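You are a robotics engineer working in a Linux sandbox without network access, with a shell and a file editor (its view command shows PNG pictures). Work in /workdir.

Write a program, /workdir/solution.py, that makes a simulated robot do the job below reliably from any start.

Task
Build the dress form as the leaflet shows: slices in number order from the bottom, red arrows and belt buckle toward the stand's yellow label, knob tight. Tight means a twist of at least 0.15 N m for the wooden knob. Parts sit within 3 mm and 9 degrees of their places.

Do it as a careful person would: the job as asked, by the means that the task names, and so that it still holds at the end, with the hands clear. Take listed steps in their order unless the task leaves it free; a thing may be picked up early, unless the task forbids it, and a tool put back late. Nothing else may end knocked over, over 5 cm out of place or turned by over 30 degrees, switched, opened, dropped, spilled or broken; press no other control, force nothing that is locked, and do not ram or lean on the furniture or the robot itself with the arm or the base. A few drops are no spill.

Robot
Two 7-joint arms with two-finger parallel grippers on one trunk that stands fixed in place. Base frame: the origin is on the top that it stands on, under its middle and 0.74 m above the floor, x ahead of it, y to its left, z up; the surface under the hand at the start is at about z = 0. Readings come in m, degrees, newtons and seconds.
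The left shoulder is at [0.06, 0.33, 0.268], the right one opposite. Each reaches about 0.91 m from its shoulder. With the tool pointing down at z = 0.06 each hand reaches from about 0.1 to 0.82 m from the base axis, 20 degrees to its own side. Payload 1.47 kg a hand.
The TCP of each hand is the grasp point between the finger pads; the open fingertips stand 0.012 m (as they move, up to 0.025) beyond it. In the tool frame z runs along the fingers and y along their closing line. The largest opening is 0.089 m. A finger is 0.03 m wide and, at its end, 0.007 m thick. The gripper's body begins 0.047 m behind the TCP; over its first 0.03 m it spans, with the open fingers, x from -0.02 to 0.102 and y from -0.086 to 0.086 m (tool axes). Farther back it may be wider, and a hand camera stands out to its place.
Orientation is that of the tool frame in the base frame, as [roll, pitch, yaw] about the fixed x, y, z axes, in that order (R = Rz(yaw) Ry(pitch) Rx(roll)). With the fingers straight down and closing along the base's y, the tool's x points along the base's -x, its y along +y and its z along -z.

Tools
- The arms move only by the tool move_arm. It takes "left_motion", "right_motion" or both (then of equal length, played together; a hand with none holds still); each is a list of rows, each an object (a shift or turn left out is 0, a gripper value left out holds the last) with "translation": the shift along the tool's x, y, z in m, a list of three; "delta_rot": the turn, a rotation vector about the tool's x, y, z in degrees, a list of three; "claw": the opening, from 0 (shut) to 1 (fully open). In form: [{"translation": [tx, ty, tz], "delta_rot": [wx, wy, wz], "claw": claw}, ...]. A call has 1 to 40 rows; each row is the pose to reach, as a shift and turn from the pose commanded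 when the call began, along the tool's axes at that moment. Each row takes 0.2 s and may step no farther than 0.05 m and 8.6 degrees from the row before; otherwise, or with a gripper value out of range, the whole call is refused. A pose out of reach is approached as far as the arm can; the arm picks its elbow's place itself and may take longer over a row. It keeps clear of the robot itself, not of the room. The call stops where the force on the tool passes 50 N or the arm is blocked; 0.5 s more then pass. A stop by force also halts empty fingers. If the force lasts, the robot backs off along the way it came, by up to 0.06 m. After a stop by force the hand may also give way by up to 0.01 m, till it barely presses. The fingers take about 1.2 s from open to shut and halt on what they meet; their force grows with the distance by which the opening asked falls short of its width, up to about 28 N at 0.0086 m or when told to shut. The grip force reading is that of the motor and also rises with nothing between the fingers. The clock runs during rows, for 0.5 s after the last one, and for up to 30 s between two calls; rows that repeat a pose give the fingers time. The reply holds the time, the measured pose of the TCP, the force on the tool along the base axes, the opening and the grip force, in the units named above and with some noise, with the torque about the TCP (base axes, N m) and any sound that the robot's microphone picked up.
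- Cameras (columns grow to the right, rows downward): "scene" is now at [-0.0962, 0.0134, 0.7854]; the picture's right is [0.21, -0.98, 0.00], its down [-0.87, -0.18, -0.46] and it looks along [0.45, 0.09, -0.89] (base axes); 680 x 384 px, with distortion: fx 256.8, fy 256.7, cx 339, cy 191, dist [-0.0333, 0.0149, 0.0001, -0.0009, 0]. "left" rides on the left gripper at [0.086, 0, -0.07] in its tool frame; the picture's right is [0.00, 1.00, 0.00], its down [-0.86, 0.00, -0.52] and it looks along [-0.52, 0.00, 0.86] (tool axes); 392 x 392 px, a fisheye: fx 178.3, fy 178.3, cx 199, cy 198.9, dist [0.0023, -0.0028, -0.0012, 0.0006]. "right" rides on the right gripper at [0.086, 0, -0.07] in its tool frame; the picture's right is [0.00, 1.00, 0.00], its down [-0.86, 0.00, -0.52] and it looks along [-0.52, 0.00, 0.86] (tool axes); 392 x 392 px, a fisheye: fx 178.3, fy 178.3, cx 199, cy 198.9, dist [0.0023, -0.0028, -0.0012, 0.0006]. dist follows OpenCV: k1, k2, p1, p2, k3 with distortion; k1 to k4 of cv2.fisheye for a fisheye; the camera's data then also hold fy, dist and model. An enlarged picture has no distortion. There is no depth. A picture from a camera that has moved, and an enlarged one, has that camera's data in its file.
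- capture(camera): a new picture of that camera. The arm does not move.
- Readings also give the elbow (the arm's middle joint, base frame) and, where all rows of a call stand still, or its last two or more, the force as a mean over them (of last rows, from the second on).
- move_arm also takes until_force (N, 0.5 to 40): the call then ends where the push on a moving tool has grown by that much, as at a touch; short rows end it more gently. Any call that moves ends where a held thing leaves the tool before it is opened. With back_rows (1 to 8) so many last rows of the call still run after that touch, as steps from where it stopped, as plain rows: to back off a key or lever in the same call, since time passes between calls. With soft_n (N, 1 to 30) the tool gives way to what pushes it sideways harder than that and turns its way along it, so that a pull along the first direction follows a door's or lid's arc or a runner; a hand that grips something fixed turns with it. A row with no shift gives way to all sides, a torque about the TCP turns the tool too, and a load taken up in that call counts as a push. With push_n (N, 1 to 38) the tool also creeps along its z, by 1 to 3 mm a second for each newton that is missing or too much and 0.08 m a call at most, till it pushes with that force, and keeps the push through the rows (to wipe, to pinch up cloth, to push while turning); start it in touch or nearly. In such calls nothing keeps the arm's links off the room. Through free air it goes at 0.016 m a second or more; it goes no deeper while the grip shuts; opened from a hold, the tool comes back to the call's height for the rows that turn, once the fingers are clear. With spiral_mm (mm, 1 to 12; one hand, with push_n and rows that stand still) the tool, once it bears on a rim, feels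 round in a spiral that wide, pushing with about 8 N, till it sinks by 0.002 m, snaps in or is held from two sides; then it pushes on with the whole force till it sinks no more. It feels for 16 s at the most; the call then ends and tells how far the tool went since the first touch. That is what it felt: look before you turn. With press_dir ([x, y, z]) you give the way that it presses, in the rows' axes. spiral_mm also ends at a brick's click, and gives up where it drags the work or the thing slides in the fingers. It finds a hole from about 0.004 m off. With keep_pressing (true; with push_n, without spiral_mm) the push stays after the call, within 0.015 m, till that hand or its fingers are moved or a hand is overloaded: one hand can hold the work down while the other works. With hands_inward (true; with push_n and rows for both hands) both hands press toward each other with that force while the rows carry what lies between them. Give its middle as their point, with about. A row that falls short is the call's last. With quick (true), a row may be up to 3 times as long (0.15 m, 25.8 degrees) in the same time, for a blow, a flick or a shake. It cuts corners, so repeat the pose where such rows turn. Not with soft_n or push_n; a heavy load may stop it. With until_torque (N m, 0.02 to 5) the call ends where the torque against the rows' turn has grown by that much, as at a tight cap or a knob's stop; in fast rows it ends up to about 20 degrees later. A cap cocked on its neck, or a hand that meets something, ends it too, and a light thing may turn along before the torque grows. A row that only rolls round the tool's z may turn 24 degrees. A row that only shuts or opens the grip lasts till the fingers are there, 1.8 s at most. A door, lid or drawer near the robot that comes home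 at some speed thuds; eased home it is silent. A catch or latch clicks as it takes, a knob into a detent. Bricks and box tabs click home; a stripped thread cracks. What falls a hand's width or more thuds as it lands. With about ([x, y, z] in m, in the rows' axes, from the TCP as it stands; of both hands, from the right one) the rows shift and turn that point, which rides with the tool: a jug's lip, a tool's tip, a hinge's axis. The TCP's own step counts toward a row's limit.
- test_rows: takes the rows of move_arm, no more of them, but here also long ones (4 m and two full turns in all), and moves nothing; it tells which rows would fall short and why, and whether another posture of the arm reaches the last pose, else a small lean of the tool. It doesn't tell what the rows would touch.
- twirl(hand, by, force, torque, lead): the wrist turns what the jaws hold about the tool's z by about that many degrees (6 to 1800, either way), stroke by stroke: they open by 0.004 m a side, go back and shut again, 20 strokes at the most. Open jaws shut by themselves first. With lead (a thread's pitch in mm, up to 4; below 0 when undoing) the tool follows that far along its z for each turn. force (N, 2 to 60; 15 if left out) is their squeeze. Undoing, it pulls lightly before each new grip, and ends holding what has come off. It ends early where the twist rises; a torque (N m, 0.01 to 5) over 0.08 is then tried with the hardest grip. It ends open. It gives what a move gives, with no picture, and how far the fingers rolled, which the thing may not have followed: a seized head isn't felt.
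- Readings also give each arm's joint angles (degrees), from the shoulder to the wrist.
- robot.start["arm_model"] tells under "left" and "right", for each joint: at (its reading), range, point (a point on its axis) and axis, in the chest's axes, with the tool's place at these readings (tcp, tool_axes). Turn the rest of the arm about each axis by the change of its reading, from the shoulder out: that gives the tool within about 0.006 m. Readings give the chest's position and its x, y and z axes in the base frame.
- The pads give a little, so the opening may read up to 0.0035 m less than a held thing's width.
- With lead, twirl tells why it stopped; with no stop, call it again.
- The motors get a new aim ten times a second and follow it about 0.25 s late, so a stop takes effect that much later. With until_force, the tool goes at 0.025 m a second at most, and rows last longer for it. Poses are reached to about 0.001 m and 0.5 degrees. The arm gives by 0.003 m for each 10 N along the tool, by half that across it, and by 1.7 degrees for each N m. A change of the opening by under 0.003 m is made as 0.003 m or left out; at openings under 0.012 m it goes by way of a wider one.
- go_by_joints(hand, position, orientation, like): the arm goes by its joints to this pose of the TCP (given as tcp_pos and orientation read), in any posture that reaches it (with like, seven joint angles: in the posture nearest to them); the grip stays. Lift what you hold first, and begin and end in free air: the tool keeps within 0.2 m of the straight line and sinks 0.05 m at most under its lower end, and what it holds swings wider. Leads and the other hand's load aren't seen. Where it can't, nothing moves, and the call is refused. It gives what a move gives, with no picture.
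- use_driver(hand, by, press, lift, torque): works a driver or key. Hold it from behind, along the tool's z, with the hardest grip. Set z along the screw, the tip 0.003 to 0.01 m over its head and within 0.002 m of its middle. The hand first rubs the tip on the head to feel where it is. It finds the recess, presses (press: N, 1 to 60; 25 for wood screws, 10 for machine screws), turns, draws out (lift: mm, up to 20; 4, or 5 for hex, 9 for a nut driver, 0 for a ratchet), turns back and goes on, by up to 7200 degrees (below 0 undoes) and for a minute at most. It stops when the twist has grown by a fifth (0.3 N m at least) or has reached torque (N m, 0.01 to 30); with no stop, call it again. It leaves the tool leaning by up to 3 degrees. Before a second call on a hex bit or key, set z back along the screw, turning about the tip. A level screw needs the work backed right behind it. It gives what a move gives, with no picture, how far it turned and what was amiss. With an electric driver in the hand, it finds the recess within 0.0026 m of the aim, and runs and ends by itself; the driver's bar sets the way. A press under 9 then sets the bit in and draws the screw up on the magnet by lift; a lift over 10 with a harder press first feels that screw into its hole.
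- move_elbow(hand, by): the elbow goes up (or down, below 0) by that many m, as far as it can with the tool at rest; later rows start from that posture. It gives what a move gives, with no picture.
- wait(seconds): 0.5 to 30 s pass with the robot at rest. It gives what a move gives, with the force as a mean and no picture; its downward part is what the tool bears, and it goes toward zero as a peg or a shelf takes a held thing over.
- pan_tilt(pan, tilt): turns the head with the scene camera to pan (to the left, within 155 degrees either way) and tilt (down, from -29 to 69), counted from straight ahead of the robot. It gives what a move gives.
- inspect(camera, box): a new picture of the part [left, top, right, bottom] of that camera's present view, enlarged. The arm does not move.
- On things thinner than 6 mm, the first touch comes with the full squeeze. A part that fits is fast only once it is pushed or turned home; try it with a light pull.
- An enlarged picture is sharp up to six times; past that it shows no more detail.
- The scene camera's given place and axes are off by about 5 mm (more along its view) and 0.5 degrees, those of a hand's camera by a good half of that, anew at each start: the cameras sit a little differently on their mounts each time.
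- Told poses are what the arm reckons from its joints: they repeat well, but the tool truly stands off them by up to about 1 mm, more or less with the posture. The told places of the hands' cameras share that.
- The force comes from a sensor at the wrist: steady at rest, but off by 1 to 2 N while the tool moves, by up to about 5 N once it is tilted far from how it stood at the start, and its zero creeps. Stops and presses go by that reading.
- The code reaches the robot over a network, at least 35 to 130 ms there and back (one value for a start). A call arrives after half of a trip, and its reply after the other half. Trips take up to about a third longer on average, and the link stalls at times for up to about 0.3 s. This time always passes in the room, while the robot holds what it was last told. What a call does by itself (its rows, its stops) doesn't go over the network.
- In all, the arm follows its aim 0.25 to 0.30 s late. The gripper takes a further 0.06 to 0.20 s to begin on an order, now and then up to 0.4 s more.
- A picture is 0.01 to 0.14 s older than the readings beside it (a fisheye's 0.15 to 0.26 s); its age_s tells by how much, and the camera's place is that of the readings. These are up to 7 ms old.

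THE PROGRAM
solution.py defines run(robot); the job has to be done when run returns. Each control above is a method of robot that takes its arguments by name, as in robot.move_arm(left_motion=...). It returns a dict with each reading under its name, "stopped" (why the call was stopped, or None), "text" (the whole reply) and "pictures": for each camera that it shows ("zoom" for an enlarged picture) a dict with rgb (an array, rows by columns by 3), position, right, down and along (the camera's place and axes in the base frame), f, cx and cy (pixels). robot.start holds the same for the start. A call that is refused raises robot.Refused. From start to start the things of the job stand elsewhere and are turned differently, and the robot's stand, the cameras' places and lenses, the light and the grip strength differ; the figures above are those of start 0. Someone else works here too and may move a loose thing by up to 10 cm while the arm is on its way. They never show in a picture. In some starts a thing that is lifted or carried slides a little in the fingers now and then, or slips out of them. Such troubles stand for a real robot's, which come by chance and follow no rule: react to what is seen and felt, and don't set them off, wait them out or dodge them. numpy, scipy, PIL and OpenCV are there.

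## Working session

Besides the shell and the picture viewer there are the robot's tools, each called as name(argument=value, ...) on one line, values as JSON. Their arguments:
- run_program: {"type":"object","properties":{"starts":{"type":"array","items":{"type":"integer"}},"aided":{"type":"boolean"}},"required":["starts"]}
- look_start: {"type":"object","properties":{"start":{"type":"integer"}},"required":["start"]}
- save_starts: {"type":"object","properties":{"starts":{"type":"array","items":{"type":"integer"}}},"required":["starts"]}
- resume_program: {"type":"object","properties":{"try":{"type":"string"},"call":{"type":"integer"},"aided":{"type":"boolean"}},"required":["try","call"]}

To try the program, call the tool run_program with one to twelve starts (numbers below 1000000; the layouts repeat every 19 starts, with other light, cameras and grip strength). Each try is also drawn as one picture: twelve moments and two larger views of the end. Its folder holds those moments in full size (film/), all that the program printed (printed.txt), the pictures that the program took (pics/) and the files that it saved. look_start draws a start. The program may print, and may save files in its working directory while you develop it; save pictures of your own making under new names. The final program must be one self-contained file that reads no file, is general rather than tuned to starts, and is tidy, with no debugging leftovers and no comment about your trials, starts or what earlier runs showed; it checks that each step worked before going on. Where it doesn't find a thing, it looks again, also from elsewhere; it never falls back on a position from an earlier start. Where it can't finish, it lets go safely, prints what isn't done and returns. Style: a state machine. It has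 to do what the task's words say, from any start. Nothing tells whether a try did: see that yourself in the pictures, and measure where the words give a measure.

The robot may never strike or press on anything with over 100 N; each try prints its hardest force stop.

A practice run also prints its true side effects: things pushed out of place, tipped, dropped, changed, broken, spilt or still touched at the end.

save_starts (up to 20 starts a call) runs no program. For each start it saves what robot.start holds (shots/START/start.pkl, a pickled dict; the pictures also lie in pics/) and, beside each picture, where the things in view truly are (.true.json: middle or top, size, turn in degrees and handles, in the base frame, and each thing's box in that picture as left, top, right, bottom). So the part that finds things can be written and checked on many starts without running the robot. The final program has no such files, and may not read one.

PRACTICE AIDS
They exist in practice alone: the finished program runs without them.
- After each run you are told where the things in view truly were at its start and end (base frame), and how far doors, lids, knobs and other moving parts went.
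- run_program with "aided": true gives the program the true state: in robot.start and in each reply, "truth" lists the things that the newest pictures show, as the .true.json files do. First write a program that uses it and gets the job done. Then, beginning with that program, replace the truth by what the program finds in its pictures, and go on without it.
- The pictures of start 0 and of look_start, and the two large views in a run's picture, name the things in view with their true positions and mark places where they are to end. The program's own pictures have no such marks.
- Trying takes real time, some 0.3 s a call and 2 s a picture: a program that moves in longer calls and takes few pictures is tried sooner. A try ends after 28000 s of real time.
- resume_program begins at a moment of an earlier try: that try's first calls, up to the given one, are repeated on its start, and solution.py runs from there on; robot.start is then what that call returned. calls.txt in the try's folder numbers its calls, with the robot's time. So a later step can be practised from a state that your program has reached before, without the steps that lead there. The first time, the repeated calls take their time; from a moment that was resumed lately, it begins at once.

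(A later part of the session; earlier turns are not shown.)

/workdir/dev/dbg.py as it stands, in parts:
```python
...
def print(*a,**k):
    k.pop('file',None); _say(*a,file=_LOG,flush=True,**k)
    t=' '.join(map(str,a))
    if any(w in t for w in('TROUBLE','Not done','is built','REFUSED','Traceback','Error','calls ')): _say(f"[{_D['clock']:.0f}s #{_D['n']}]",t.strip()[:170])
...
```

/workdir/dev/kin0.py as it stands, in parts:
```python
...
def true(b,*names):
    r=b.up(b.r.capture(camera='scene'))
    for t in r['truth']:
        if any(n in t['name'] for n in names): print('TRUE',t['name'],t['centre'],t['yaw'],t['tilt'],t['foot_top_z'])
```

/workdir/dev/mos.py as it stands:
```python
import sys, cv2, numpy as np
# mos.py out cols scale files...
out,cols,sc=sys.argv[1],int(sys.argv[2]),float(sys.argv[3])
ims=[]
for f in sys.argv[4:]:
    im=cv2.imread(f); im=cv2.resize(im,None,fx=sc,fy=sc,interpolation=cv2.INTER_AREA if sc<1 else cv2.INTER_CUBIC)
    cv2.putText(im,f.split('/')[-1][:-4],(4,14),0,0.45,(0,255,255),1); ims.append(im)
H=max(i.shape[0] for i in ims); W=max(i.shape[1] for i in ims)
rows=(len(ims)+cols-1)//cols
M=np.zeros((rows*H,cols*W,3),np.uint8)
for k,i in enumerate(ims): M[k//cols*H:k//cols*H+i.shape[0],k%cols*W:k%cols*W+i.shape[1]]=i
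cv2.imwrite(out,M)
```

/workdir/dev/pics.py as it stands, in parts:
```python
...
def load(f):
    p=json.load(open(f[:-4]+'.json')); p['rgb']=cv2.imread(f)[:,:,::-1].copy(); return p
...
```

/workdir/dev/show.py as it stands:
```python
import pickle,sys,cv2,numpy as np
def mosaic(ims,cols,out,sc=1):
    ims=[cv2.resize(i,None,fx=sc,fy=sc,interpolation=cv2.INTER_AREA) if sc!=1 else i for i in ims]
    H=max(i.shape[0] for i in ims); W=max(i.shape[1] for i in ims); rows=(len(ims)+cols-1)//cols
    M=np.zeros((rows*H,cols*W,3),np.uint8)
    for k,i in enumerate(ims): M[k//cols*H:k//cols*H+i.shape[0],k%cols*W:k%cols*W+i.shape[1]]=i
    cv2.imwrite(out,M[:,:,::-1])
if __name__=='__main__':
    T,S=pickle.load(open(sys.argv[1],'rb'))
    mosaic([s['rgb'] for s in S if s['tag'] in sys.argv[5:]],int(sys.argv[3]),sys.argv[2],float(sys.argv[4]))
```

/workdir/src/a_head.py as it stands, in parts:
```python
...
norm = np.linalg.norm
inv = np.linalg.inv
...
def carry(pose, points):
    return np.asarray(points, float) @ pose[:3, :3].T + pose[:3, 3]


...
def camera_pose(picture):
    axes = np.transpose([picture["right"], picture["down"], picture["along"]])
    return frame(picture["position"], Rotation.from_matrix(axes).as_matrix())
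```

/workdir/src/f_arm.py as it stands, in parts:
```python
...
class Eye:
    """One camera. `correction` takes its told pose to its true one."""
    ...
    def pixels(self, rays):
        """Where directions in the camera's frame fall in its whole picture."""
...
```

```bash
cd /workdir; sed -n 305,428p src/i_job.py; cat dev/off.py dev/p1.py dev/p2.py dev/lg.sh dev/pics.py
```

```text
        if both.score > 0.8 * seen.score:
            self.bench.place(both, 10 if shape is KNOB else 3)
        self.views.append(view)
        pose = nearest_alike(shape, self.bench.parts[shape].pose, expected)
        grip.tool = pose @ inv(grip.held)
        if angle(pose, expected) < 25 and room.hand_gap(grip.approach, grip.balls) > -0.0015:
            if grip.arm.can_follow(grip.approach, room, caution=0.3):
                return self.pick
        else:
            self.shunned.pop()
        self.attempts += len(self.views) > 2
        return self.plan if self.attempts <= ATTEMPTS else self.choose

    def pick(self):
        grip, arm = self.grip, self.arm
        arm.go(shifted(grip.tool, 0.06 * UP), opening=grip.opening)
        arm.go(shifted(grip.tool, 0.03 * UP), settle=True)
        arm.move(grip.tool, step=0.004, until_force=6)
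        if (arm.pose - grip.tool)[2, 3] > 0.003:
            raise Trouble(f"the hand met something on its way to {self.shape.name}")
        arm.set_opening(0)
        if not -0.006 < arm.opening - grip.width < 0.004:
            raise Trouble(f"the fingers did not close on {self.shape.name} as they should")
        self.holding = True
        self.shunned.pop()
        grip.held = frame((inv(arm.pose) @ grip.tool)[:3, 3] * (1, 0, 1)) @ grip.held
        arm.go(shifted(arm.aim, 0.02 * UP), step=0.01)
        arm.go(shifted(arm.aim, 0.045 * UP), settle=True)
        return self.carry_to_post

    def measure_load(self):
        """Looks at how the part sits in the fingers; tells whether it could be made out."""
        grip, arm, shape = self.grip, self.arm, self.shape
        pose = arm.pose @ grip.held
        view = arm.look(carry(pose, shape.middle), shape.size[0] / 2 + 0.006, shape.size[2] + 0.016)
        pose, score = refine(shape, [view], pose, IN_THE_FINGERS, (0.005, 0.003, 0.002, 0.001))
        if score > 0.4:
            grip.held = inv(arm.pose) @ pose
        return score > 0.4

    def carry_to_post(self):
        """Brings the part over the post, and measures how it sits in the fingers."""
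        grip, arm, shape = self.grip, self.arm, self.shape
        way = mounting_path(grip, shape, self.stands[arm], self.bench.room(without=shape, margin=0.0005))
        if way is None:
            return self.set_down
        arm.travel(way[1], self.bench.room(without=shape), np.vstack([grip.balls, load_balls(shape, grip.held)]))
        self.seat = way[1][-1] @ grip.held
        if not self.measure_load():
            return self.set_down
        path = [arm.aim, self.tool_for(shape.seat + 0.003)]
        return self.thread if self.bench.room(without=shape, margin=0).hand_gap(path, grip.balls) > 0 else self.set_down

    def tool_for(self, height):
        """The tool's pose that has the held part over its place, at this height above the stand's foot."""
        return at_height(self.seat, self.bench.stand[2, 3] + height) @ inv(self.grip.held)

    def load_height(self):
        return (self.arm.pose @ self.grip.held - self.bench.stand)[2, 3]

    def lower_to(self, height, **options):
        return self.arm.move(shifted(self.arm.aim, (height - self.load_height()) * UP), **options)

    def thread(self):
        """Feels the part's way over the edge at which it may catch."""
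        arm, shape, entry = self.arm, self.shape, entry_height(self.shape)
        ring = shape in GOES_ROUND
        for height in (POST_HEIGHT + 0.012, entry + 0.012 if ring else POST_HEIGHT + 0.004):
            arm.go(self.tool_for(height), step=0.02, settle=True)
            arm.catch_up(0)
        arm.go(self.tool_for((entry if ring else POST_HEIGHT) + 0.003), settle=True)
        at_rest = arm.wrench
        for tried in range(7):
            if self.lower_to(entry - 0.005, step=0.001 if ring else 0.002, until_force=4):
                self.lower_to(self.load_height() - (0.002 if ring else 0.006), step=0.001, soft_n=1.5)
            force, torque = arm.wrench - at_rest
            if self.load_height() < entry - 0.004:
                return self.lower
            if force[2] > 2.5:
                arm.move(shifted(arm.aim, (0.005 if ring else 0.008) * UP + self.way_in(force, torque, tried)))
                arm.catch_up(0)
        self.stands.pop(arm)
        raise Trouble(f"{shape.name} does not go on")

    def way_in(self, force, torque, tried):
        """The step sideways for a part that has caught: as it is pushed, toward the touch, or along its slot."""
        if norm(force[:2]) > 2:
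            return 0.001 * force * (1, 1, 0) / norm(force[:2])
        if self.shape in GOES_ROUND or self.shape is KNOB:
            lever = (self.arm.pose @ self.grip.held - self.arm.pose)[:3, 3]
            toward_touch = np.cross(UP, torque - np.cross(lever, force))
            return 0.001 * toward_touch / (norm(toward_touch) + 1e-6)
        return 0.0012 * (tried + 1) * (-1) ** tried * self.seat[:3, 0]

    def lower(self):
        """Takes the part down until it rests."""
        seat = self.shape.seat
        for _ in range(3):
            if self.load_height() > seat + 0.012:
                self.lower_to(seat + 0.007, step=0.012, soft_n=2)
            self.lower_to(seat - 0.003, step=0.002, until_force=5)
            if self.load_height() < seat + 0.002:
                break
            self.lower_to(self.load_height() - 0.002, step=0.001, soft_n=2)
        if self.load_height() > seat + 0.012:
            raise Trouble(f"{self.shape.name} does not go down")
        return self.release

    def release(self):
        arm = self.arm
        arm.set_opening(self.grip.opening)
        self.holding = False
        clear, above = retreat(arm.aim)
        arm.reach(clear, opening=OPEN, step=0.02)
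        arm.reach(above, settle=True)
        return self.check

    def find_on_post(self, shape, heights):
        """The pose of the part on the post near one of the heights, looked for from up to three sides; or None."""
        arm, views = self.arm, []
        poses = [shifted(self.stands.get(arm, self.bench.stand), height * UP) for height in heights]
        while len(views) < 3:
            fits = []
            for pose in poses:
"""Offline: the whole program with a fake robot, restored from a saved state."""
import os,pickle,glob
os.environ['PARTS']='abcdefghi'
from vlib import *
class Fake:
    Refused=RuntimeError
    def __init__(s,start): s.start=start
def restore(path):
    first=pickle.load(open(os.path.dirname(path)+'/first.pkl','rb')); d=pickle.load(open(path,'rb'))
    for c in first['pictures'].values(): c['rgb']=np.full(c['rgb'],128,np.uint8)
    job=Job(Fake(first)); by={s.name:s for s in ORDER}; arms={a.name:a for a in job.arms}
    job.bench.parts={by[n]:Sighting(by[n],*v) for n,v in d['parts'].items()}; job.bench.mounted=[by[n] for n in d['mounted']]
    job.bench.board,job.bench.leaflet,job.bench.stand=d['bench']; job.stands={arms[n]:p for n,p in d['stands'].items()}; job.head.correction,job.head.cast=d['head']
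    for n,v in d['arms'].items():
        a=arms[n]; a.aim,a.calibrated,a.parked,a.mount,a.eye.correction,a.eye.cast=[v[k] for k in('aim','calibrated','parked','mount','corr','cast')]
    job.arm=arms.get(d['arm']); job.grip=d['grip'] and Grip(job.arm,*d['grip'])
    return job
from off import *
import time,sys
job=restore('/workdir/runs/018_start13/state_15.pkl')
for a in job.arms: print(a.chain.forward(READY_POSTURE[None])[0][0].round(2)[:3])
for k,shape in enumerate(ORDER):
    t=time.time(); p=job.bench.parts[shape].pose
    g=job.mounting_grip(p,job.arms); kind='mount'
    if not g: g=job.moving_grip(p,job.arms); kind='move'
    print(shape.name,kind,g and (g.arm.name,round(180-tilt_of(g.tool)),round(yaw_of(g.tool@FLIPPED))),round(time.time()-t,1))
    job.bench.mounted.append(shape); del job.bench.parts[shape]
from off import *
job=restore('/workdir/runs/018_start13/state_15.pkl')
for shape in ORDER[:-1]: job.bench.mounted.append(shape); del job.bench.parts[shape]
p=job.bench.parts[KNOB].pose; print(p.round(3),tilt_of(p),job.bench.parts[KNOB].place)
room=job.bench.room(without=KNOB,margin=0.001)
for arm in job.arms:
  for lean in [(-70,0.011),(-55,0.011),(-45,0.011),(-30,0.011),(0,0),(20,0.011),(35,0.011),(45,0.011)]:
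    for g in grips(arm,KNOB,p,[lean],room):
        up=frame()@inv(g.held)
        print(arm.name,lean,round(yaw_of(g.tool@FLIPPED)),'ease',ease(g,g.approach,room),'upright lean',round(180-tilt_of(up)),'cam z',round(carry(up,(0.086,0,-0.07))[2],3),'rest',job.resting_path(g) is not None, 'floor gap',round(Room().hand_gap([shifted(up,(0.3,0,0.002))],g.balls),4))
#!/bin/bash
# lg.sh run from_call to_call
awk -v a=$2 -v b=$3 '{ if (match($0,/#[0-9]+/)) n=substr($0,RSTART+1,RLENGTH-1)+0; if (n>=a && n<=b) print }' /workdir/runs/$1/log.txt | sed 's/stopped in row.*/STOP/; s/move_arm//; s/until_force/uf/; s/  */ /g; s/np.float32//g' | cut -c1-${4:-140}
import json,glob
from vlib import *
def load(f):
    p=json.load(open(f[:-4]+'.json')); p['rgb']=cv2.imread(f)[:,:,::-1].copy(); return p
class E:
    def __init__(s,state,name):
        d=pickle.load(open(state,'rb'))
        if name=='scene': s.correction,s.cast=d['head']
        else: s.correction,s.cast=d['arms'][name]['corr'],d['arms'][name]['cast']
```

```bash
cd /workdir; ls runs/019_start13 | head -50; ls runs/019_start13/film; grep -n "knob" runs/019_start13/log.txt | head -60; nproc; free -g
```

```text
calls.txt
film
film.png
first.pkl
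log.txt
pics
printed.txt
solution.py
state_106.pkl
state_112.pkl
state_126.pkl
state_132.pkl
state_146.pkl
state_15.pkl
state_152.pkl
state_166.pkl
state_172.pkl
state_190.pkl
state_207.pkl
state_216.pkl
state_217.pkl
state_231.pkl
state_241.pkl
state_242.pkl
state_252.pkl
state_258.pkl
state_277.pkl
state_287.pkl
state_288.pkl
state_303.pkl
state_315.pkl
state_316.pkl
state_341.pkl
state_353.pkl
state_354.pkl
state_366.pkl
state_376.pkl
state_377.pkl
state_393.pkl
state_402.pkl
state_403.pkl
state_417.pkl
state_426.pkl
state_427.pkl
state_443.pkl
state_452.pkl
state_453.pkl
state_481.pkl
state_490.pkl
state_491.pkl
00_0s.png
01_40s.png
02_92s.png
03_133s.png
04_188s.png
05_289s.png
06_399s.png
07_616s.png
08_721s.png
09_845s.png
10_1042s.png
11_1185s.png
5:     knob q0.74 [ 313.7 -283.5   11. ] y-6.3 t81.1 ERR [ 1.8 -0.7 -0.6] y-0 t85
123:     knob q0.60 [ 313.  -282.7   12.5] y-5.4 t83.3 ERR [ 1.4 -0.   0.3] y0 t85
406:[881s #555] inspect knob a0
408:[887s #559] plan knob a0
410:[887s #559] hover knob a0
413:[899s #563] pick knob a0
415:   TROUBLE the hand met something on its way to knob
416:[903s #566] recover knob a1
417:[907s #570] inspect knob a1
419:[915s #574] plan knob a1
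421:[915s #574] hover knob a1
424:[926s #578] pick knob a1
426:   TROUBLE the hand met something on its way to knob
427:[932s #583] recover knob a2
428:[936s #587] inspect knob a2
430:[942s #591] plan knob a2
431:[942s #591] plan knob a2
433:[942s #591] hover knob a2
436:[955s #595] pick knob a2
438:   TROUBLE the hand met something on its way to knob
439:[959s #598] recover knob a3
440:[964s #602] inspect knob a3
442:[971s #606] plan knob a3
444:[971s #606] hover knob a3
447:[982s #610] pick knob a3
450:[985s #612] recover knob a4
451:[989s #616] inspect knob a4
453:[995s #620] plan knob a4
454:[995s #620] plan knob a4
456:[995s #620] hover knob a4
459:[1008s #624] pick knob a4
461:   TROUBLE the hand met something on its way to knob
462:[1012s #627] recover knob a5
463:[1017s #631] inspect knob a5
465:[1024s #635] plan knob a5
467:[1024s #635] hover knob a5
470:[1036s #639] pick knob a5
473:[1038s #641] recover knob a6
474:[1042s #645] inspect knob a6
476:[1048s #649] plan knob a6
477:[1048s #649] plan knob a6
479:[1048s #649] hover knob a6
482:[1062s #653] pick knob a6
484:   TROUBLE the hand met something on its way to knob
485:[1066s #656] recover knob a7
486:[1070s #660] inspect knob a7
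488:[1078s #664] plan knob a7
490:[1078s #664] hover knob a7
493:[1089s #668] pick knob a7
495:   TROUBLE the hand met something on its way to knob
496:[1092s #671] recover knob a8
497:[1097s #675] inspect knob a8
499:[1103s #679] plan knob a8
500:[1103s #679] plan knob a8
502:[1103s #679] hover knob a8
505:[1116s #683] pick knob a8
507:   TROUBLE the hand met something on its way to knob
508:[1120s #686] recover knob a9
509:[1124s #690] inspect knob a9
511:[1132s #694] plan knob a9
2
               total        used        free      shared  buff/cache   available
Mem:               3           0           3           0           0           3
Swap:              0           0           0
```

```bash
cd /workdir; bash dev/lg.sh 019_start13 550 645 220; sed -n 555,566p runs/019_start13/calls.txt | cut -c1-200; ls runs/019_start13/pics | tail -70 | head -30
```

```text
[877s #551] check choker a0
 #552 find_on_post choker q0.37 [286.5 70.7 237.8] y-91.8 t0.1 moved [-0.6 0.8 1.8] [-0.1 0. -0.1] ERR [-0.4 0.7 2.3] y-0 t0
 #553 find_on_post choker q0.06 [285.6 70.1 256.1] y-91.8 t0.0 moved [ 0.1 -0.1 0.1] [ 0. 0. -0.] ERR [-1.4 0.1 20.6] y0 t0
 #555 find_on_post choker q0.57 [286.3 70.9 235.2] y-92.3 t0.1 moved [-0.7 0.5 -0.8] [-0. 0.1 -0.6] ERR [-0.7 0.9 -0.3] y-0 t0
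[881s #555] inspect knob a0
 #559 observe True q0.75 [ 311.1 -280.6 11.5] y-5.3 t85.2 ERR [-0.4 2.1 -1.2] y-0 t85
[887s #559] plan knob a0
 grip right lean 40 head 84
[887s #559] hover knob a0
 #563 observe True q0.75 [ 310.8 -281.7 10.9] y-4.7 t85.7 ERR [-0.5 0.9 -1.9] y0 t85
 final [ 310.8 -281.5 12.8] y-4.4 t86.9 q0.78 ERR [-0.4 1. -0.4] y0 t85
[899s #563] pick knob a0
 #566 right {'uf': 6} F[-0.7, -0.6, -0.7] T[0.1, -0.09, -0.07] w0.0424 STOP
 TROUBLE the hand met something on its way to knob
[903s #566] recover knob a1
[907s #570] inspect knob a1
 #574 observe True q0.92 [ 311. -282.7 11.2] y-5.2 t84.5 ERR [-0.5 -0.1 -1.3] y-0 t85
[915s #574] plan knob a1
 grip right lean 21 head -95
[915s #574] hover knob a1
 #578 observe True q0.78 [ 310.4 -281.8 12.8] y-4.1 t85.3 ERR [-0.8 0.8 0. ] y-0 t85
 final [ 310.8 -281.8 12.7] y-5.2 t85.4 q0.83 ERR [-0.6 0.8 -0. ] y0 t85
[926s #578] pick knob a1
 #583 right {'uf': 6} F[-0.1, -0.7, -0.3] T[0.08, -0.02, -0.01] w0.0424 STOP
 TROUBLE the hand met something on its way to knob
[932s #583] recover knob a2
[936s #587] inspect knob a2
 #591 observe True q0.83 [ 310.9 -280.5 11.7] y-5.0 t85.5 ERR [-0.5 2.1 -1.1] y-0 t85
[942s #591] plan knob a2
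[942s #591] plan knob a2
 grip right lean 40 head 85
[942s #591] hover knob a2
 #595 observe True q0.82 [ 311. -282. 12.9] y-4.6 t85.5 ERR [-0.3 0.6 0.2] y0 t85
 final [ 310.9 -281.7 13.1] y-4.6 t86.8 q0.82 ERR [-0.4 0.9 0. ] y-0 t85
[955s #595] pick knob a2
 #598 right {'uf': 6} F[-0.6, -0.4, -0.6] T[0.07, -0.07, -0.06] w0.0428 STOP
 TROUBLE the hand met something on its way to knob
[959s #598] recover knob a3
[964s #602] inspect knob a3
 #606 observe True q0.90 [ 311.1 -282.9 11.7] y-5.1 t85.3 ERR [-0.4 -0.3 -1. ] y0 t85
[971s #606] plan knob a3
 grip right lean 21 head -95
[971s #606] hover knob a3
 #610 observe True q0.81 [ 310.7 -281.3 12.6] y-4.5 t86.2 ERR [-0.6 1.3 -0.4] y0 t85
 final [ 310.8 -281.9 13.2] y-4.7 t86.0 q0.87 ERR [-0.5 0.7 0.3] y-0 t85
[982s #610] pick knob a3
 #612 right {} F[-0.5, -0.5, 1.2] T[-0.1, -0.03, -0.06] w0.0428 STOP
 TROUBLE the right hand was stopped (STOP
[985s #612] recover knob a4
[989s #616] inspect knob a4
 #620 observe True q0.82 [ 310.7 -280.6 11.7] y-5.3 t86.5 ERR [-0.7 2. -1.3] y0 t85
[995s #620] plan knob a4
[995s #620] plan knob a4
 grip right lean 42 head 85
[995s #620] hover knob a4
 #624 observe True q0.76 [ 310.8 -281.3 11. ] y-5.2 t86.9 ERR [-0.7 1.3 -2.2] y-0 t85
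 final [ 310.7 -281.1 12.6] y-5.3 t88.3 q0.78 ERR [-0.7 1.5 -0.9] y0 t85
[1008s #624] pick knob a4
 #627 right {'uf': 6} F[-0.8, -0.9, -0.5] T[0.1, -0.09, -0.07] w0.0428 STOP
 TROUBLE the hand met something on its way to knob
[1012s #627] recover knob a5
[1017s #631] inspect knob a5
 #635 observe True q0.90 [ 311. -282.7 11.3] y-5.0 t84.5 ERR [-0.4 -0. -1.2] y-0 t85
[1024s #635] plan knob a5
 grip right lean 21 head -95
[1024s #635] hover knob a5
 #639 observe True q0.93 [ 310.9 -280.8 12. ] y-4.8 t85.8 ERR [-0.5 1.8 -0.9] y0 t85
 final [ 310.7 -281.8 12.9] y-4.5 t86.1 q0.87 ERR [-0.5 0.8 0. ] y-0 t85
[1036s #639] pick knob a5
 #641 right {} F[-0.1, -0.8, -0.2] T[0.1, -0.01, -0.01] w0.0424 STOP
 TROUBLE the right hand was stopped (STOP
[1038s #641] recover knob a6
[1042s #645] inspect knob a6
555 881.3 s inspect
556 882.6 s move_arm
557 884.4 s go_by_joints
558 887.0 s move_arm
559 887.1 s inspect
560 890.6 s move_arm
561 896.4 s go_by_joints
562 898.9 s move_arm
563 898.9 s inspect
564 900.4 s move_arm
565 901.6 s move_arm
566 903.0 s move_arm
607_zoom.json
607_zoom.png
609_zoom.json
609_zoom.png
613_zoom.json
613_zoom.png
618_zoom.json
618_zoom.png
625_zoom.json
625_zoom.png
629_zoom.json
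629_zoom.png
633_zoom.json
633_zoom.png
642_zoom.json
642_zoom.png
647_zoom.json
647_zoom.png
651_zoom.json
651_zoom.png
658_zoom.json
658_zoom.png
662_zoom.json
662_zoom.png
666_zoom.json
666_zoom.png
673_zoom.json
673_zoom.png
677_zoom.json
677_zoom.png
```

View /workdir/runs/019_start13/film.png

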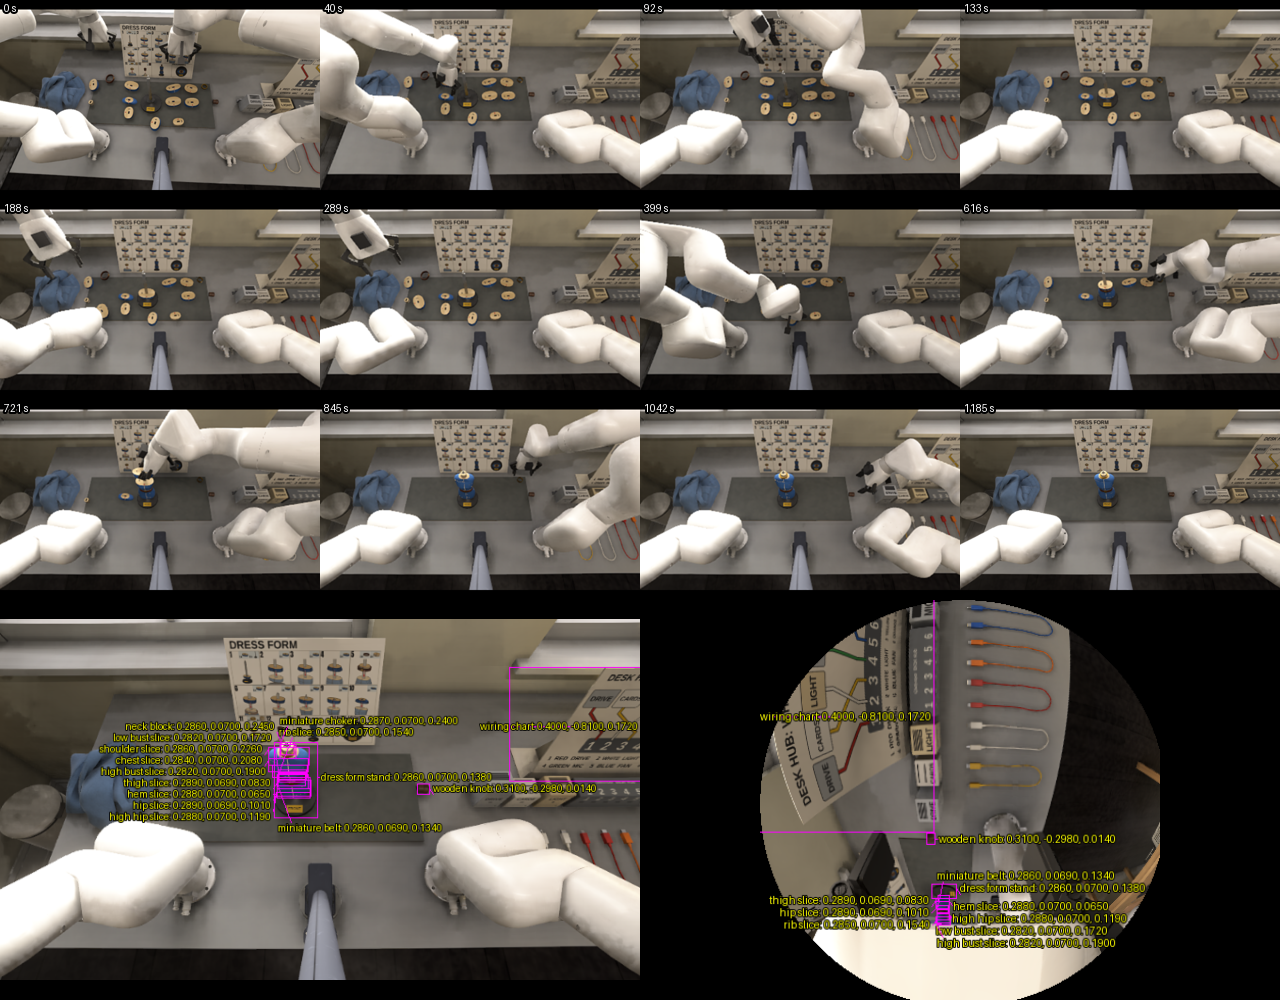

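```bash
cd /workdir; grep -n "#566\|#583\|#612\|#641" runs/019_start13/log.txt; grep -n "TROUBLE" runs/019_start13/log.txt | tail -12 | cut -c1-260; grep -A25 "^start 13\|^13" view/truth.txt | head -50; python - <<E
import json,glob
for f in sorted(glob.glob('/workdir/shots/13/pics/*scene.true.json')):
    d=json.load(open(f))
    for t in (d if isinstance(d,list) else d['things']): 
        if 'slice' not in t['name']: print({k:v for k,v in t.items() if k!='box'})
E
```

```text
414:   #566 move_arm right {'until_force': 6} F[-0.7, -0.6, -0.7] T[0.1, -0.09, -0.07] w0.0424  stopped in row 4 (right hand): the force on the tool changed
416:[903s #566] recover knob a1
425:   #583 move_arm right {'until_force': 6} F[-0.1, -0.7, -0.3] T[0.08, -0.02, -0.01] w0.0424  stopped in row 2 (right hand): the force on the tool changed
427:[932s #583] recover knob a2
448:   #612 move_arm right {} F[-0.5, -0.5, 1.2] T[-0.1, -0.03, -0.06] w0.0428  stopped in row 3 (right hand): the force on the tool passed 
450:[985s #612] recover knob a4
471:   #641 move_arm right {} F[-0.1, -0.8, -0.2] T[0.1, -0.01, -0.01] w0.0424  stopped in row 3 (right hand): the force on the tool passed 
473:[1038s #641] recover knob a6
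336:   TROUBLE the hand met something on its way to slice 10
415:   TROUBLE the hand met something on its way to knob
426:   TROUBLE the hand met something on its way to knob
438:   TROUBLE the hand met something on its way to knob
449:   TROUBLE the right hand was stopped (stopped in row 3 (right hand): the force on the tool passed its limit at 50 N (the readings are from after the stop); the commanded pose is now the measured one)
461:   TROUBLE the hand met something on its way to knob
472:   TROUBLE the right hand was stopped (stopped in row 3 (right hand): the force on the tool passed its limit at 50 N (the readings are from after the stop); the commanded pose is now the measured one)
484:   TROUBLE the hand met something on its way to knob
495:   TROUBLE the hand met something on its way to knob
507:   TROUBLE the hand met something on its way to knob
518:   TROUBLE the hand met something on its way to knob
530:   TROUBLE the hand met something on its way to knob
{'name': 'dress form stand', 'centre': [0.286, 0.07, 0.138], 'size': [0.12, 0.12, 0.263], 'yaw': -90.0, 'tilt': 0, 'foot_top_z': [0.006, 0.269]}
{'name': 'miniature belt', 'centre': [0.445, 0.337, 0.011], 'size': [0.067, 0.051, 0.012], 'yaw': 4.0, 'tilt': 8, 'foot_top_z': [0.0, 0.022]}
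{'name': 'neck block', 'centre': [0.272, 0.41, 0.016], 'size': [0.025, 0.024, 0.02], 'yaw': 169.0, 'tilt': 0, 'foot_top_z': [0.006, 0.026]}
{'name': 'miniature choker', 'centre': [0.411, -0.243, 0.011], 'size': [0.035, 0.035, 0.009], 'yaw': -138.0, 'tilt': 0, 'foot_top_z': [0.006, 0.015]}
{'name': 'wooden knob', 'centre': [0.31, -0.298, 0.014], 'size': [0.028, 0.028, 0.031], 'yaw': -4.0, 'tilt': 85, 'foot_top_z': [-0.004, 0.031]}
{'name': 'dress form leaflet', 'centre': [0.566, 0.039, 0.133], 'size': [0.42, 0.193, 0.265], 'yaw': -90.0, 'tilt': 0, 'foot_top_z': [0.0, 0.265]}
```

View /workdir/runs/019_start13/film/10_1042s.png

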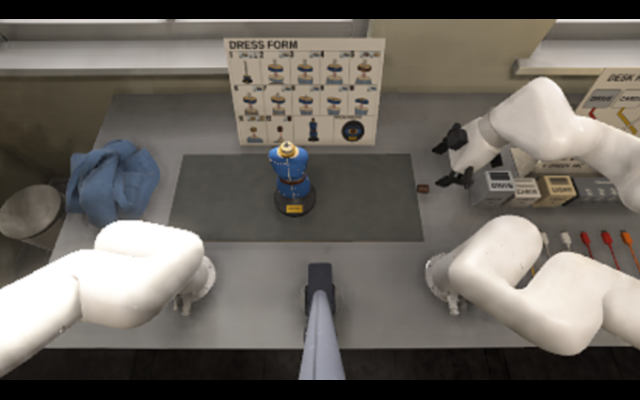

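```bash
cd /workdir; ls runs/019_start13/pics/*.png | tail -50 | head -16; F=$(ls runs/019_start13/pics/*.png | tail -50 | head -12); python dev/mos.py view/a.png 4 0.5 $F; python - <<E
import json,glob,collections
seen=collections.defaultdict(dict)
for s in range(19):
    for f in glob.glob(f'/workdir/shots/{s}/pics/*.true.json'):
        d=json.load(open(f))
        for t in (d if isinstance(d,list) else d['things']):
            n=t['name']
            if not any(w in n for w in('slice','miniature','neck','knob','dress form')): seen[n][s]=(t.get('centre') or t.get('top'),t.get('size'),t.get('yaw'))
for n,v in seen.items(): print(n,len(v),list(v.items())[:4])
E
```

```text
runs/019_start13/pics/520_zoom.png
runs/019_start13/pics/522_zoom.png
runs/019_start13/pics/533_zoom.png
runs/019_start13/pics/543_zoom.png
runs/019_start13/pics/547_zoom.png
runs/019_start13/pics/549_zoom.png
runs/019_start13/pics/560_zoom.png
runs/019_start13/pics/570_zoom.png
runs/019_start13/pics/574_zoom.png
runs/019_start13/pics/577_zoom.png
runs/019_start13/pics/579_zoom.png
runs/019_start13/pics/583_zoom.png
runs/019_start13/pics/585_zoom.png
runs/019_start13/pics/596_zoom.png
runs/019_start13/pics/606_zoom.png
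runs/019_start13/pics/607_zoom.png
blue denim shorts 1 [(2, ([0.331, 0.606, 0.033], None, None))]
```

View /workdir/view/a.png

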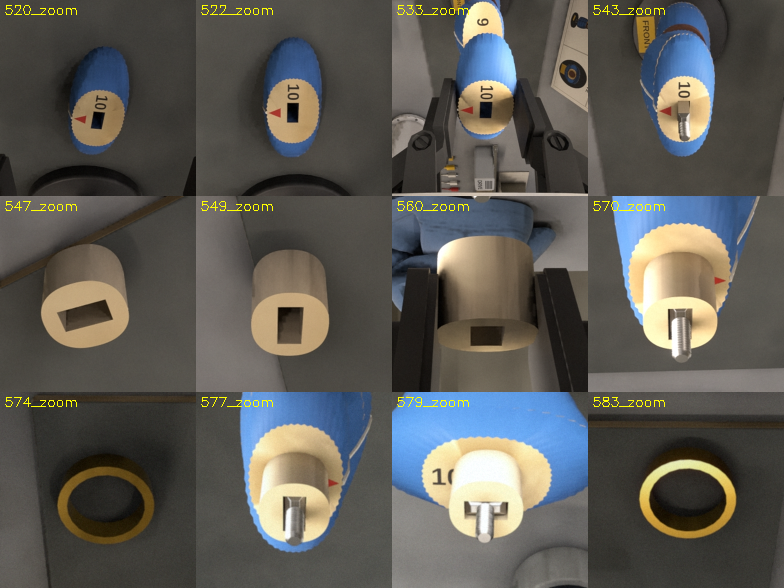

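```bash
cd /workdir; F=$(ls runs/019_start13/pics/*.png | tail -34 | head -16); python dev/mos.py view/a.png 4 0.8 $F; cat runs/019_start13/printed.txt | tail -22 | cut -c1-300
```

```text
[740s #460] TROUBLE the hand met something on its way to slice 10
[903s #566] TROUBLE the hand met something on its way to knob
[932s #583] TROUBLE the hand met something on its way to knob
[959s #598] TROUBLE the hand met something on its way to knob
[985s #612] TROUBLE the right hand was stopped (stopped in row 3 (right hand): the force on the tool passed its limit at 50 N (the readings are from after the stop); the commanded po
[1012s #627] TROUBLE the hand met something on its way to knob
[1038s #641] TROUBLE the right hand was stopped (stopped in row 3 (right hand): the force on the tool passed its limit at 50 N (the readings are from after the stop); the commanded po
[1066s #656] TROUBLE the hand met something on its way to knob
[1092s #671] TROUBLE the hand met something on its way to knob
[1120s #686] TROUBLE the hand met something on its way to knob
[1147s #701] TROUBLE the hand met something on its way to knob
[1174s #716] TROUBLE the hand met something on its way to knob
[1185s #722] Not done: knob, tightening the knob; the hand met something on its way to knob.
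[1185s #722] calls 722 clock 1184.9
```

View /workdir/view/a.png

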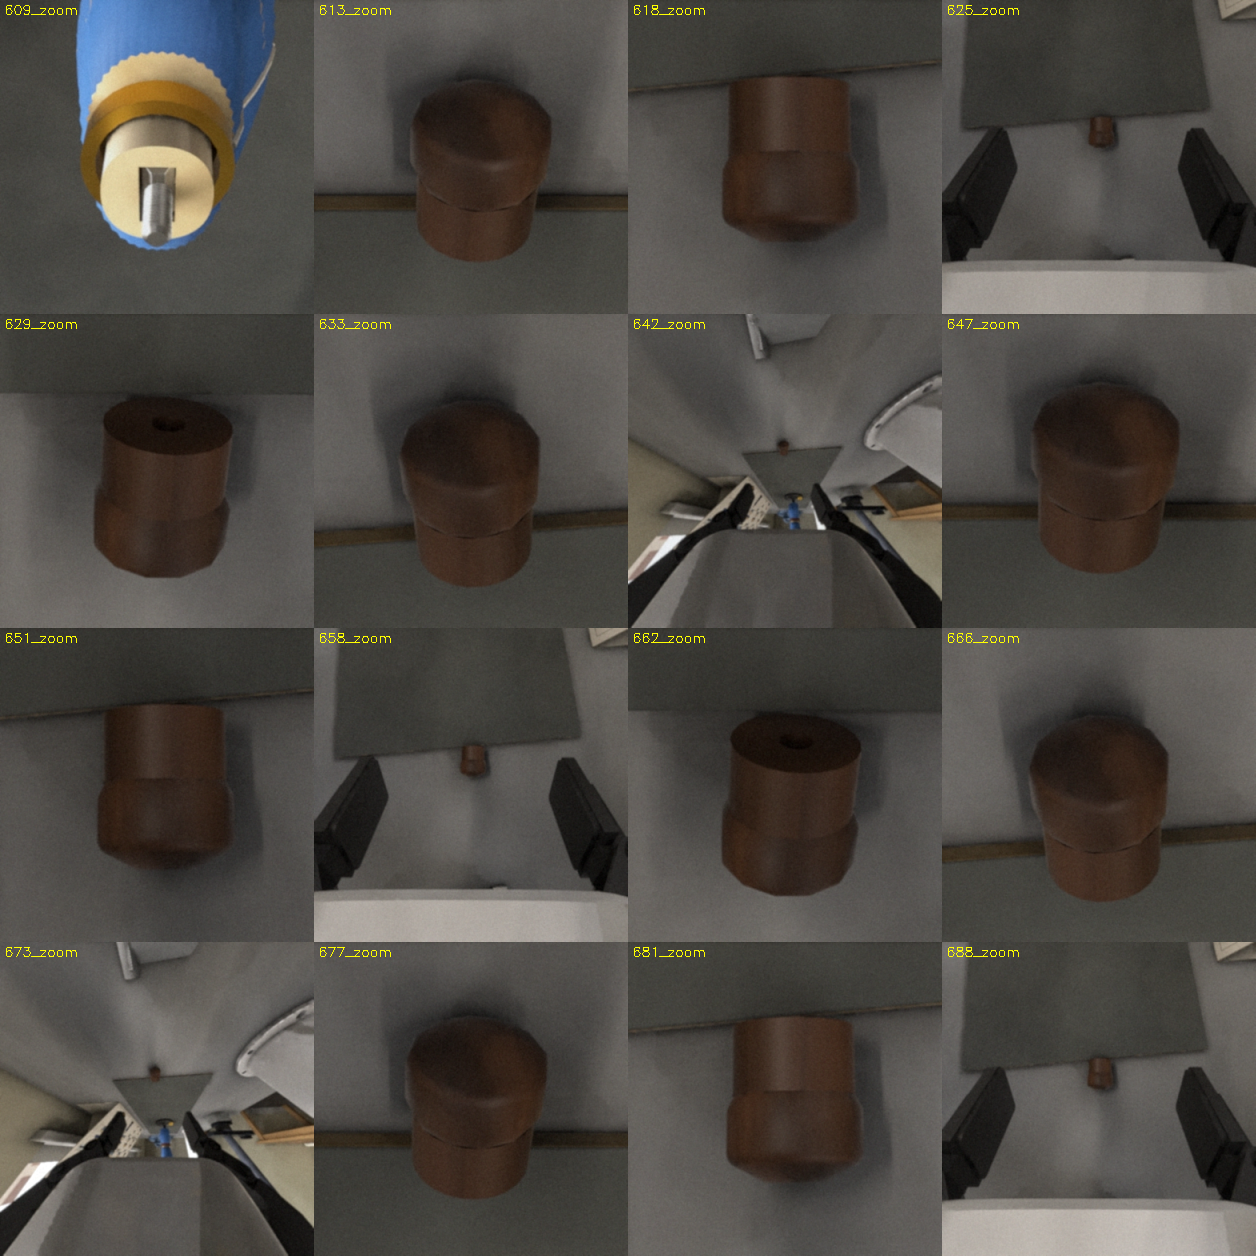

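```bash
cd /workdir; python - <<E
import json,numpy as np
np.set_printoptions(suppress=True,precision=4)
for n in (618,625,633,642,651,677):
    p=json.load(open(f'runs/019_start13/pics/{n}_zoom.json')); print(n,p['position'],np.round(p['along'],2))
E
cat dev/vlib.py | head -40; grep -h "grip .* lean" runs/01[0-9]*/log.txt | awk '{print $4}' | sort -n | uniq -c
```

```text
618 [0.3093, -0.2912, 0.2356] [ 0.01  0.16 -0.99]
625 [0.3089, -0.2952, 0.2499] [ 0.02  0.18 -0.98]
633 [0.2979, -0.4088, 0.1621] [ 0.08  0.78 -0.62]
642 [0.2982, -0.4078, 0.1763] [ 0.08  0.77 -0.63]
651 [0.3091, -0.2916, 0.2363] [ 0.01  0.16 -0.99]
677 [0.3086, -0.3907, 0.1435] [ 0.    0.59 -0.81]
import pickle,sys,os
_src=''.join(open('/workdir/src/'+f).read() for f in sorted(os.listdir('/workdir/src')) if f[0] in os.environ.get('PARTS','abcd'))
exec(compile(_src,'sol','exec'))
sys.path.insert(0,'/workdir/dev')
from show import mosaic
NAMES=dict(zip(['hem slice','thigh slice','hip slice','high hip slice','waist slice','rib slice','low bust slice','high bust slice','chest slice','shoulder slice'],SLICES))
NAMES.update({'miniature belt':BELT,'neck block':NECK,'miniature choker':CHOKER,'wooden knob':KNOB})
class FakeEye:
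    def __init__(s,start,name):
        s.name=name; s.correction=np.eye(4)
        im=pickle.load(open(f'/workdir/shots/{start%19}/start.pkl','rb'))['pictures'][name]['rgb'].reshape(-1,3).astype(float)
        g=im[(im.min(1)>40)&(im.max(1)<235)]; s.cast=np.median(g/g[:,1:2],0)
def true_pose(t,shape):
    P=level(t['centre'],t['yaw']); return P@frame(-shape.middle)
def draw(view,pic,items):
    im=pic['rgb'].copy()
    for shape,pose in items:
        for pts,tone in shape.outlines:
            h=cv2.convexHull(view.project(carry(pose,pts)).astype(np.float32))
            cv2.polylines(im,[np.round(h*16).astype(np.int32)],True,(0,255,0),1,cv2.LINE_AA,4)
    return im
     23 0
      1 11
      1 12
      3 20
      3 21
     18 28
      2 29
      2 30
     24 35
     63 38
      4 40
      1 41
      3 42
      2 44
      1 47
      1 52
```

```bash
cd /workdir/dev; cat > q1.py <<'E'
import os,json,glob
os.environ['PARTS']='abcdefghi'
from vlib import *
ims=[]
for s in range(19):
    st=pickle.load(open(f'/workdir/shots/{s}/start.pkl','rb')); p=st['pictures']['scene']
    tr=json.load(open(glob.glob(f'/workdir/shots/{s}/pics/*scene.true.json')[0])); tr=tr if isinstance(tr,list) else tr['things']
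    sy=[t for t in tr if t['name']=='dress form stand'][0]['centre']
    class R: start=st
    e=Eye(R,'scene'); P=camera_pose(p)
    # rectified top view of z=0 plane, relative to the stand
    xs=np.arange(0.65,0.0,-0.002); ys=np.arange(0.75,-0.75,-0.002)
    X,Y=np.meshgrid(xs,ys+sy[1],indexing='ij'); pts=np.stack([X,Y,0*X],-1).reshape(-1,3)
    px=e.pixels(carry(inv(P),pts)).reshape(*X.shape,2).astype(np.float32)
    im=cv2.remap(p['rgb'],px[...,0],px[...,1],cv2.INTER_LINEAR)
    for y in (0.45,0.5,-0.45,-0.5):
        c=int((0.75-y)/0.002); im[::4,c]=(0,255,0)
    im=np.hstack([im[:,:230],im[:,-260:]])
    cv2.putText(im,f'{s} {sy[0]:.3f} {sy[1]:.2f}',(5,20),0,0.6,(255,255,0),2)
    ims.append(im[30:290])
ims.append(0*ims[0])
im=np.vstack([np.hstack(ims[i:i+4]) for i in range(0,20,4)])
cv2.imwrite('/workdir/view/a.png',cv2.resize(im[:,:,::-1],None,fx=0.85,fy=0.85,interpolation=cv2.INTER_AREA))
E
python q1.py
```

```text
(no output)
```

View /workdir/view/a.png

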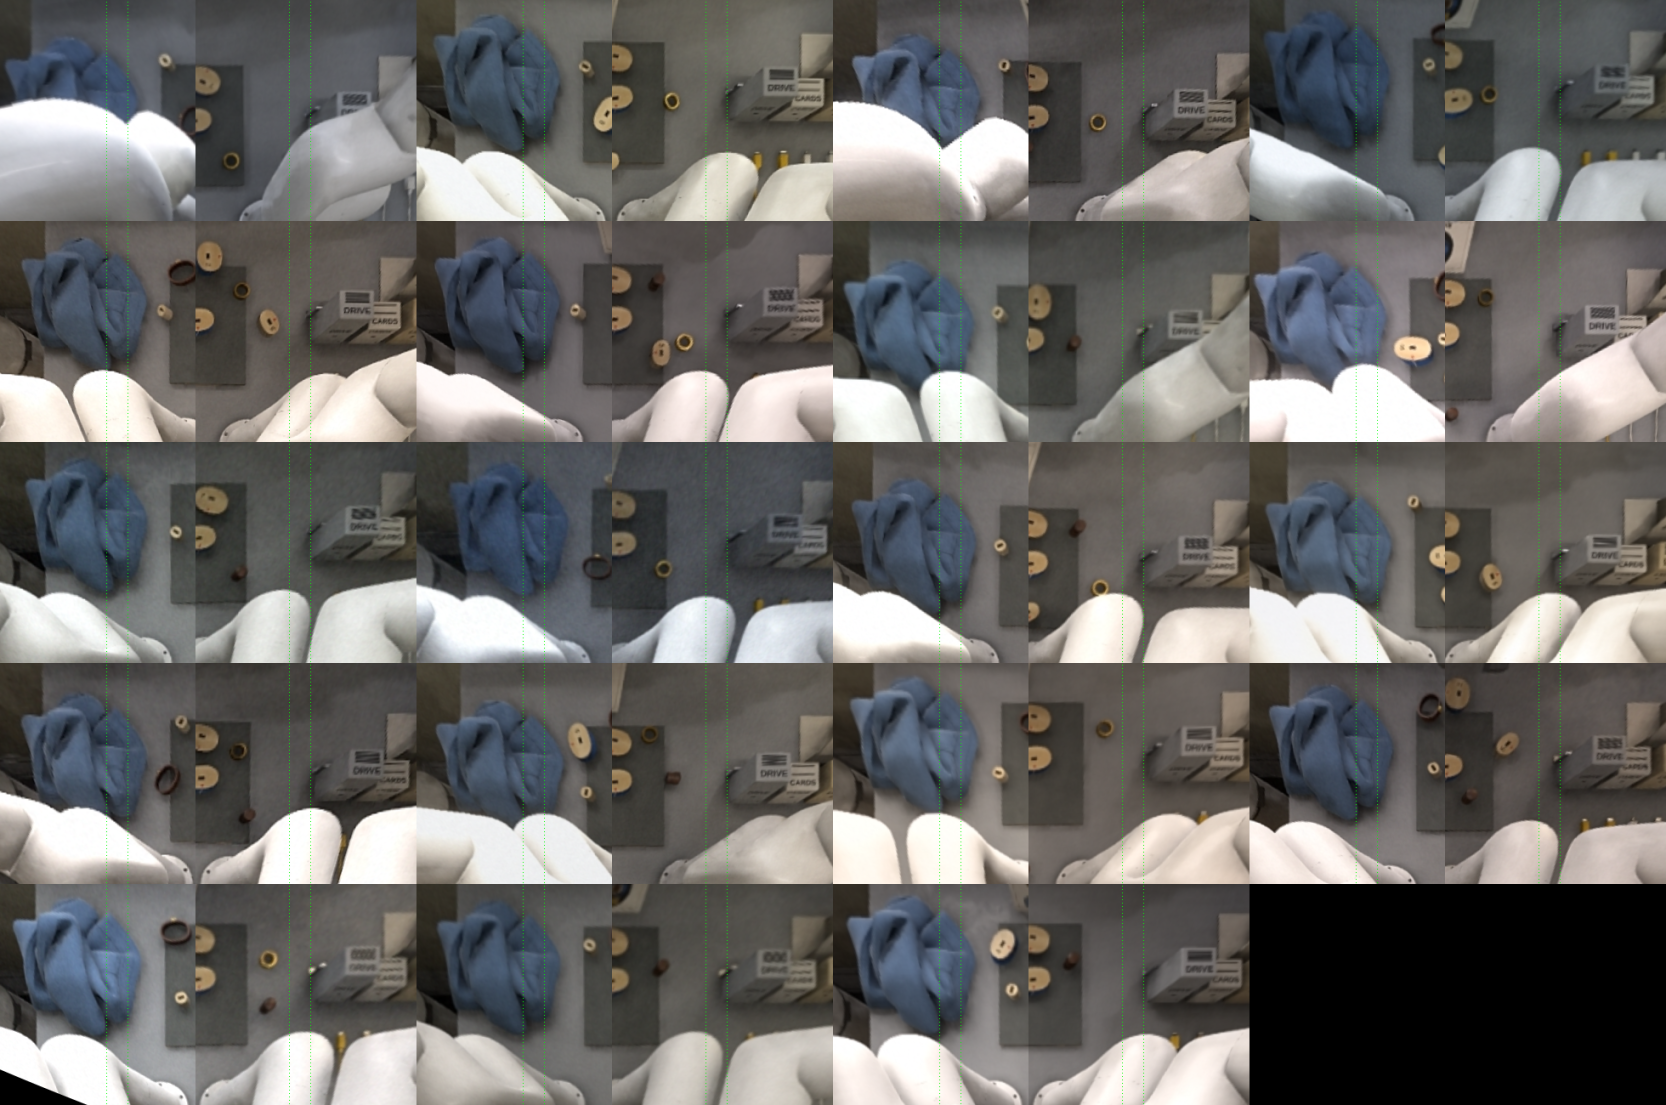

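```bash
cd /workdir; ls runs/019_start13/film runs/019_start13/pics | head -30; python - <<E
import json,glob,numpy as np
for f in sorted(glob.glob('/workdir/runs/019_start*/pics/*.json')):
    p=json.load(open(f))
    s=f.split('start')[1].split('/')[0]
    sy={'13':0.07}.get(s,0)
    P=np.array([0.3,sy-0.51,0.05])-p['position']; z=P@p['along']
    if z<=0 or np.linalg.norm(P)>0.5: continue
    u=p['f']*(P@p['right'])/z+p['cx']; v=p['f']*(P@p['down'])/z+p['cy']
    if 0<u<392 and 0<v<392: print(f,np.round(p['position'],2),round(u),round(v),round(p['f']))
E
```

```text
runs/019_start13/film:
00_0s.png
01_40s.png
02_92s.png
03_133s.png
04_188s.png
05_289s.png
06_399s.png
07_616s.png
08_721s.png
09_845s.png
10_1042s.png
11_1185s.png

runs/019_start13/pics:
000_left.json
000_left.png
000_right.json
000_right.png
000_scene.json
000_scene.png
008_zoom.json
008_zoom.png
009_zoom.json
009_zoom.png
010_zoom.json
010_zoom.png
011_zoom.json
011_zoom.png
012_zoom.json
/workdir/runs/019_start15/pics/000_right.json [ 0.3  -0.25  0.35] 14 88 178
/workdir/runs/019_start15/pics/240_zoom.json [ 0.25 -0.61  0.22] 131 223 269
/workdir/runs/019_start3/pics/000_right.json [ 0.28 -0.28  0.39] 63 103 178
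/workdir/runs/019_start3/pics/191_zoom.json [ 0.13 -0.08  0.17] 233 227 91
/workdir/runs/019_start3/pics/198_zoom.json [ 0.13 -0.09  0.17] 233 226 91
/workdir/runs/019_start3/pics/206_zoom.json [ 0.13 -0.09  0.17] 233 226 91
/workdir/runs/019_start3/pics/215_zoom.json [ 0.13 -0.09  0.17] 233 226 91
/workdir/runs/019_start3/pics/224_zoom.json [ 0.13 -0.09  0.17] 233 226 91
/workdir/runs/019_start3/pics/232_zoom.json [ 0.13 -0.09  0.17] 233 226 91
/workdir/runs/019_start3/pics/241_zoom.json [ 0.13 -0.09  0.17] 233 226 91
/workdir/runs/019_start3/pics/249_zoom.json [ 0.13 -0.09  0.17] 233 226 91
/workdir/runs/019_start3/pics/258_zoom.json [ 0.13 -0.09  0.17] 233 226 91
/workdir/runs/019_start3/pics/266_zoom.json [ 0.13 -0.09  0.17] 233 226 91
/workdir/runs/019_start3/pics/275_zoom.json [ 0.13 -0.09  0.17] 233 226 91
/workdir/runs/019_start9/pics/000_right.json [ 0.3  -0.26  0.37] 33 92 178
```

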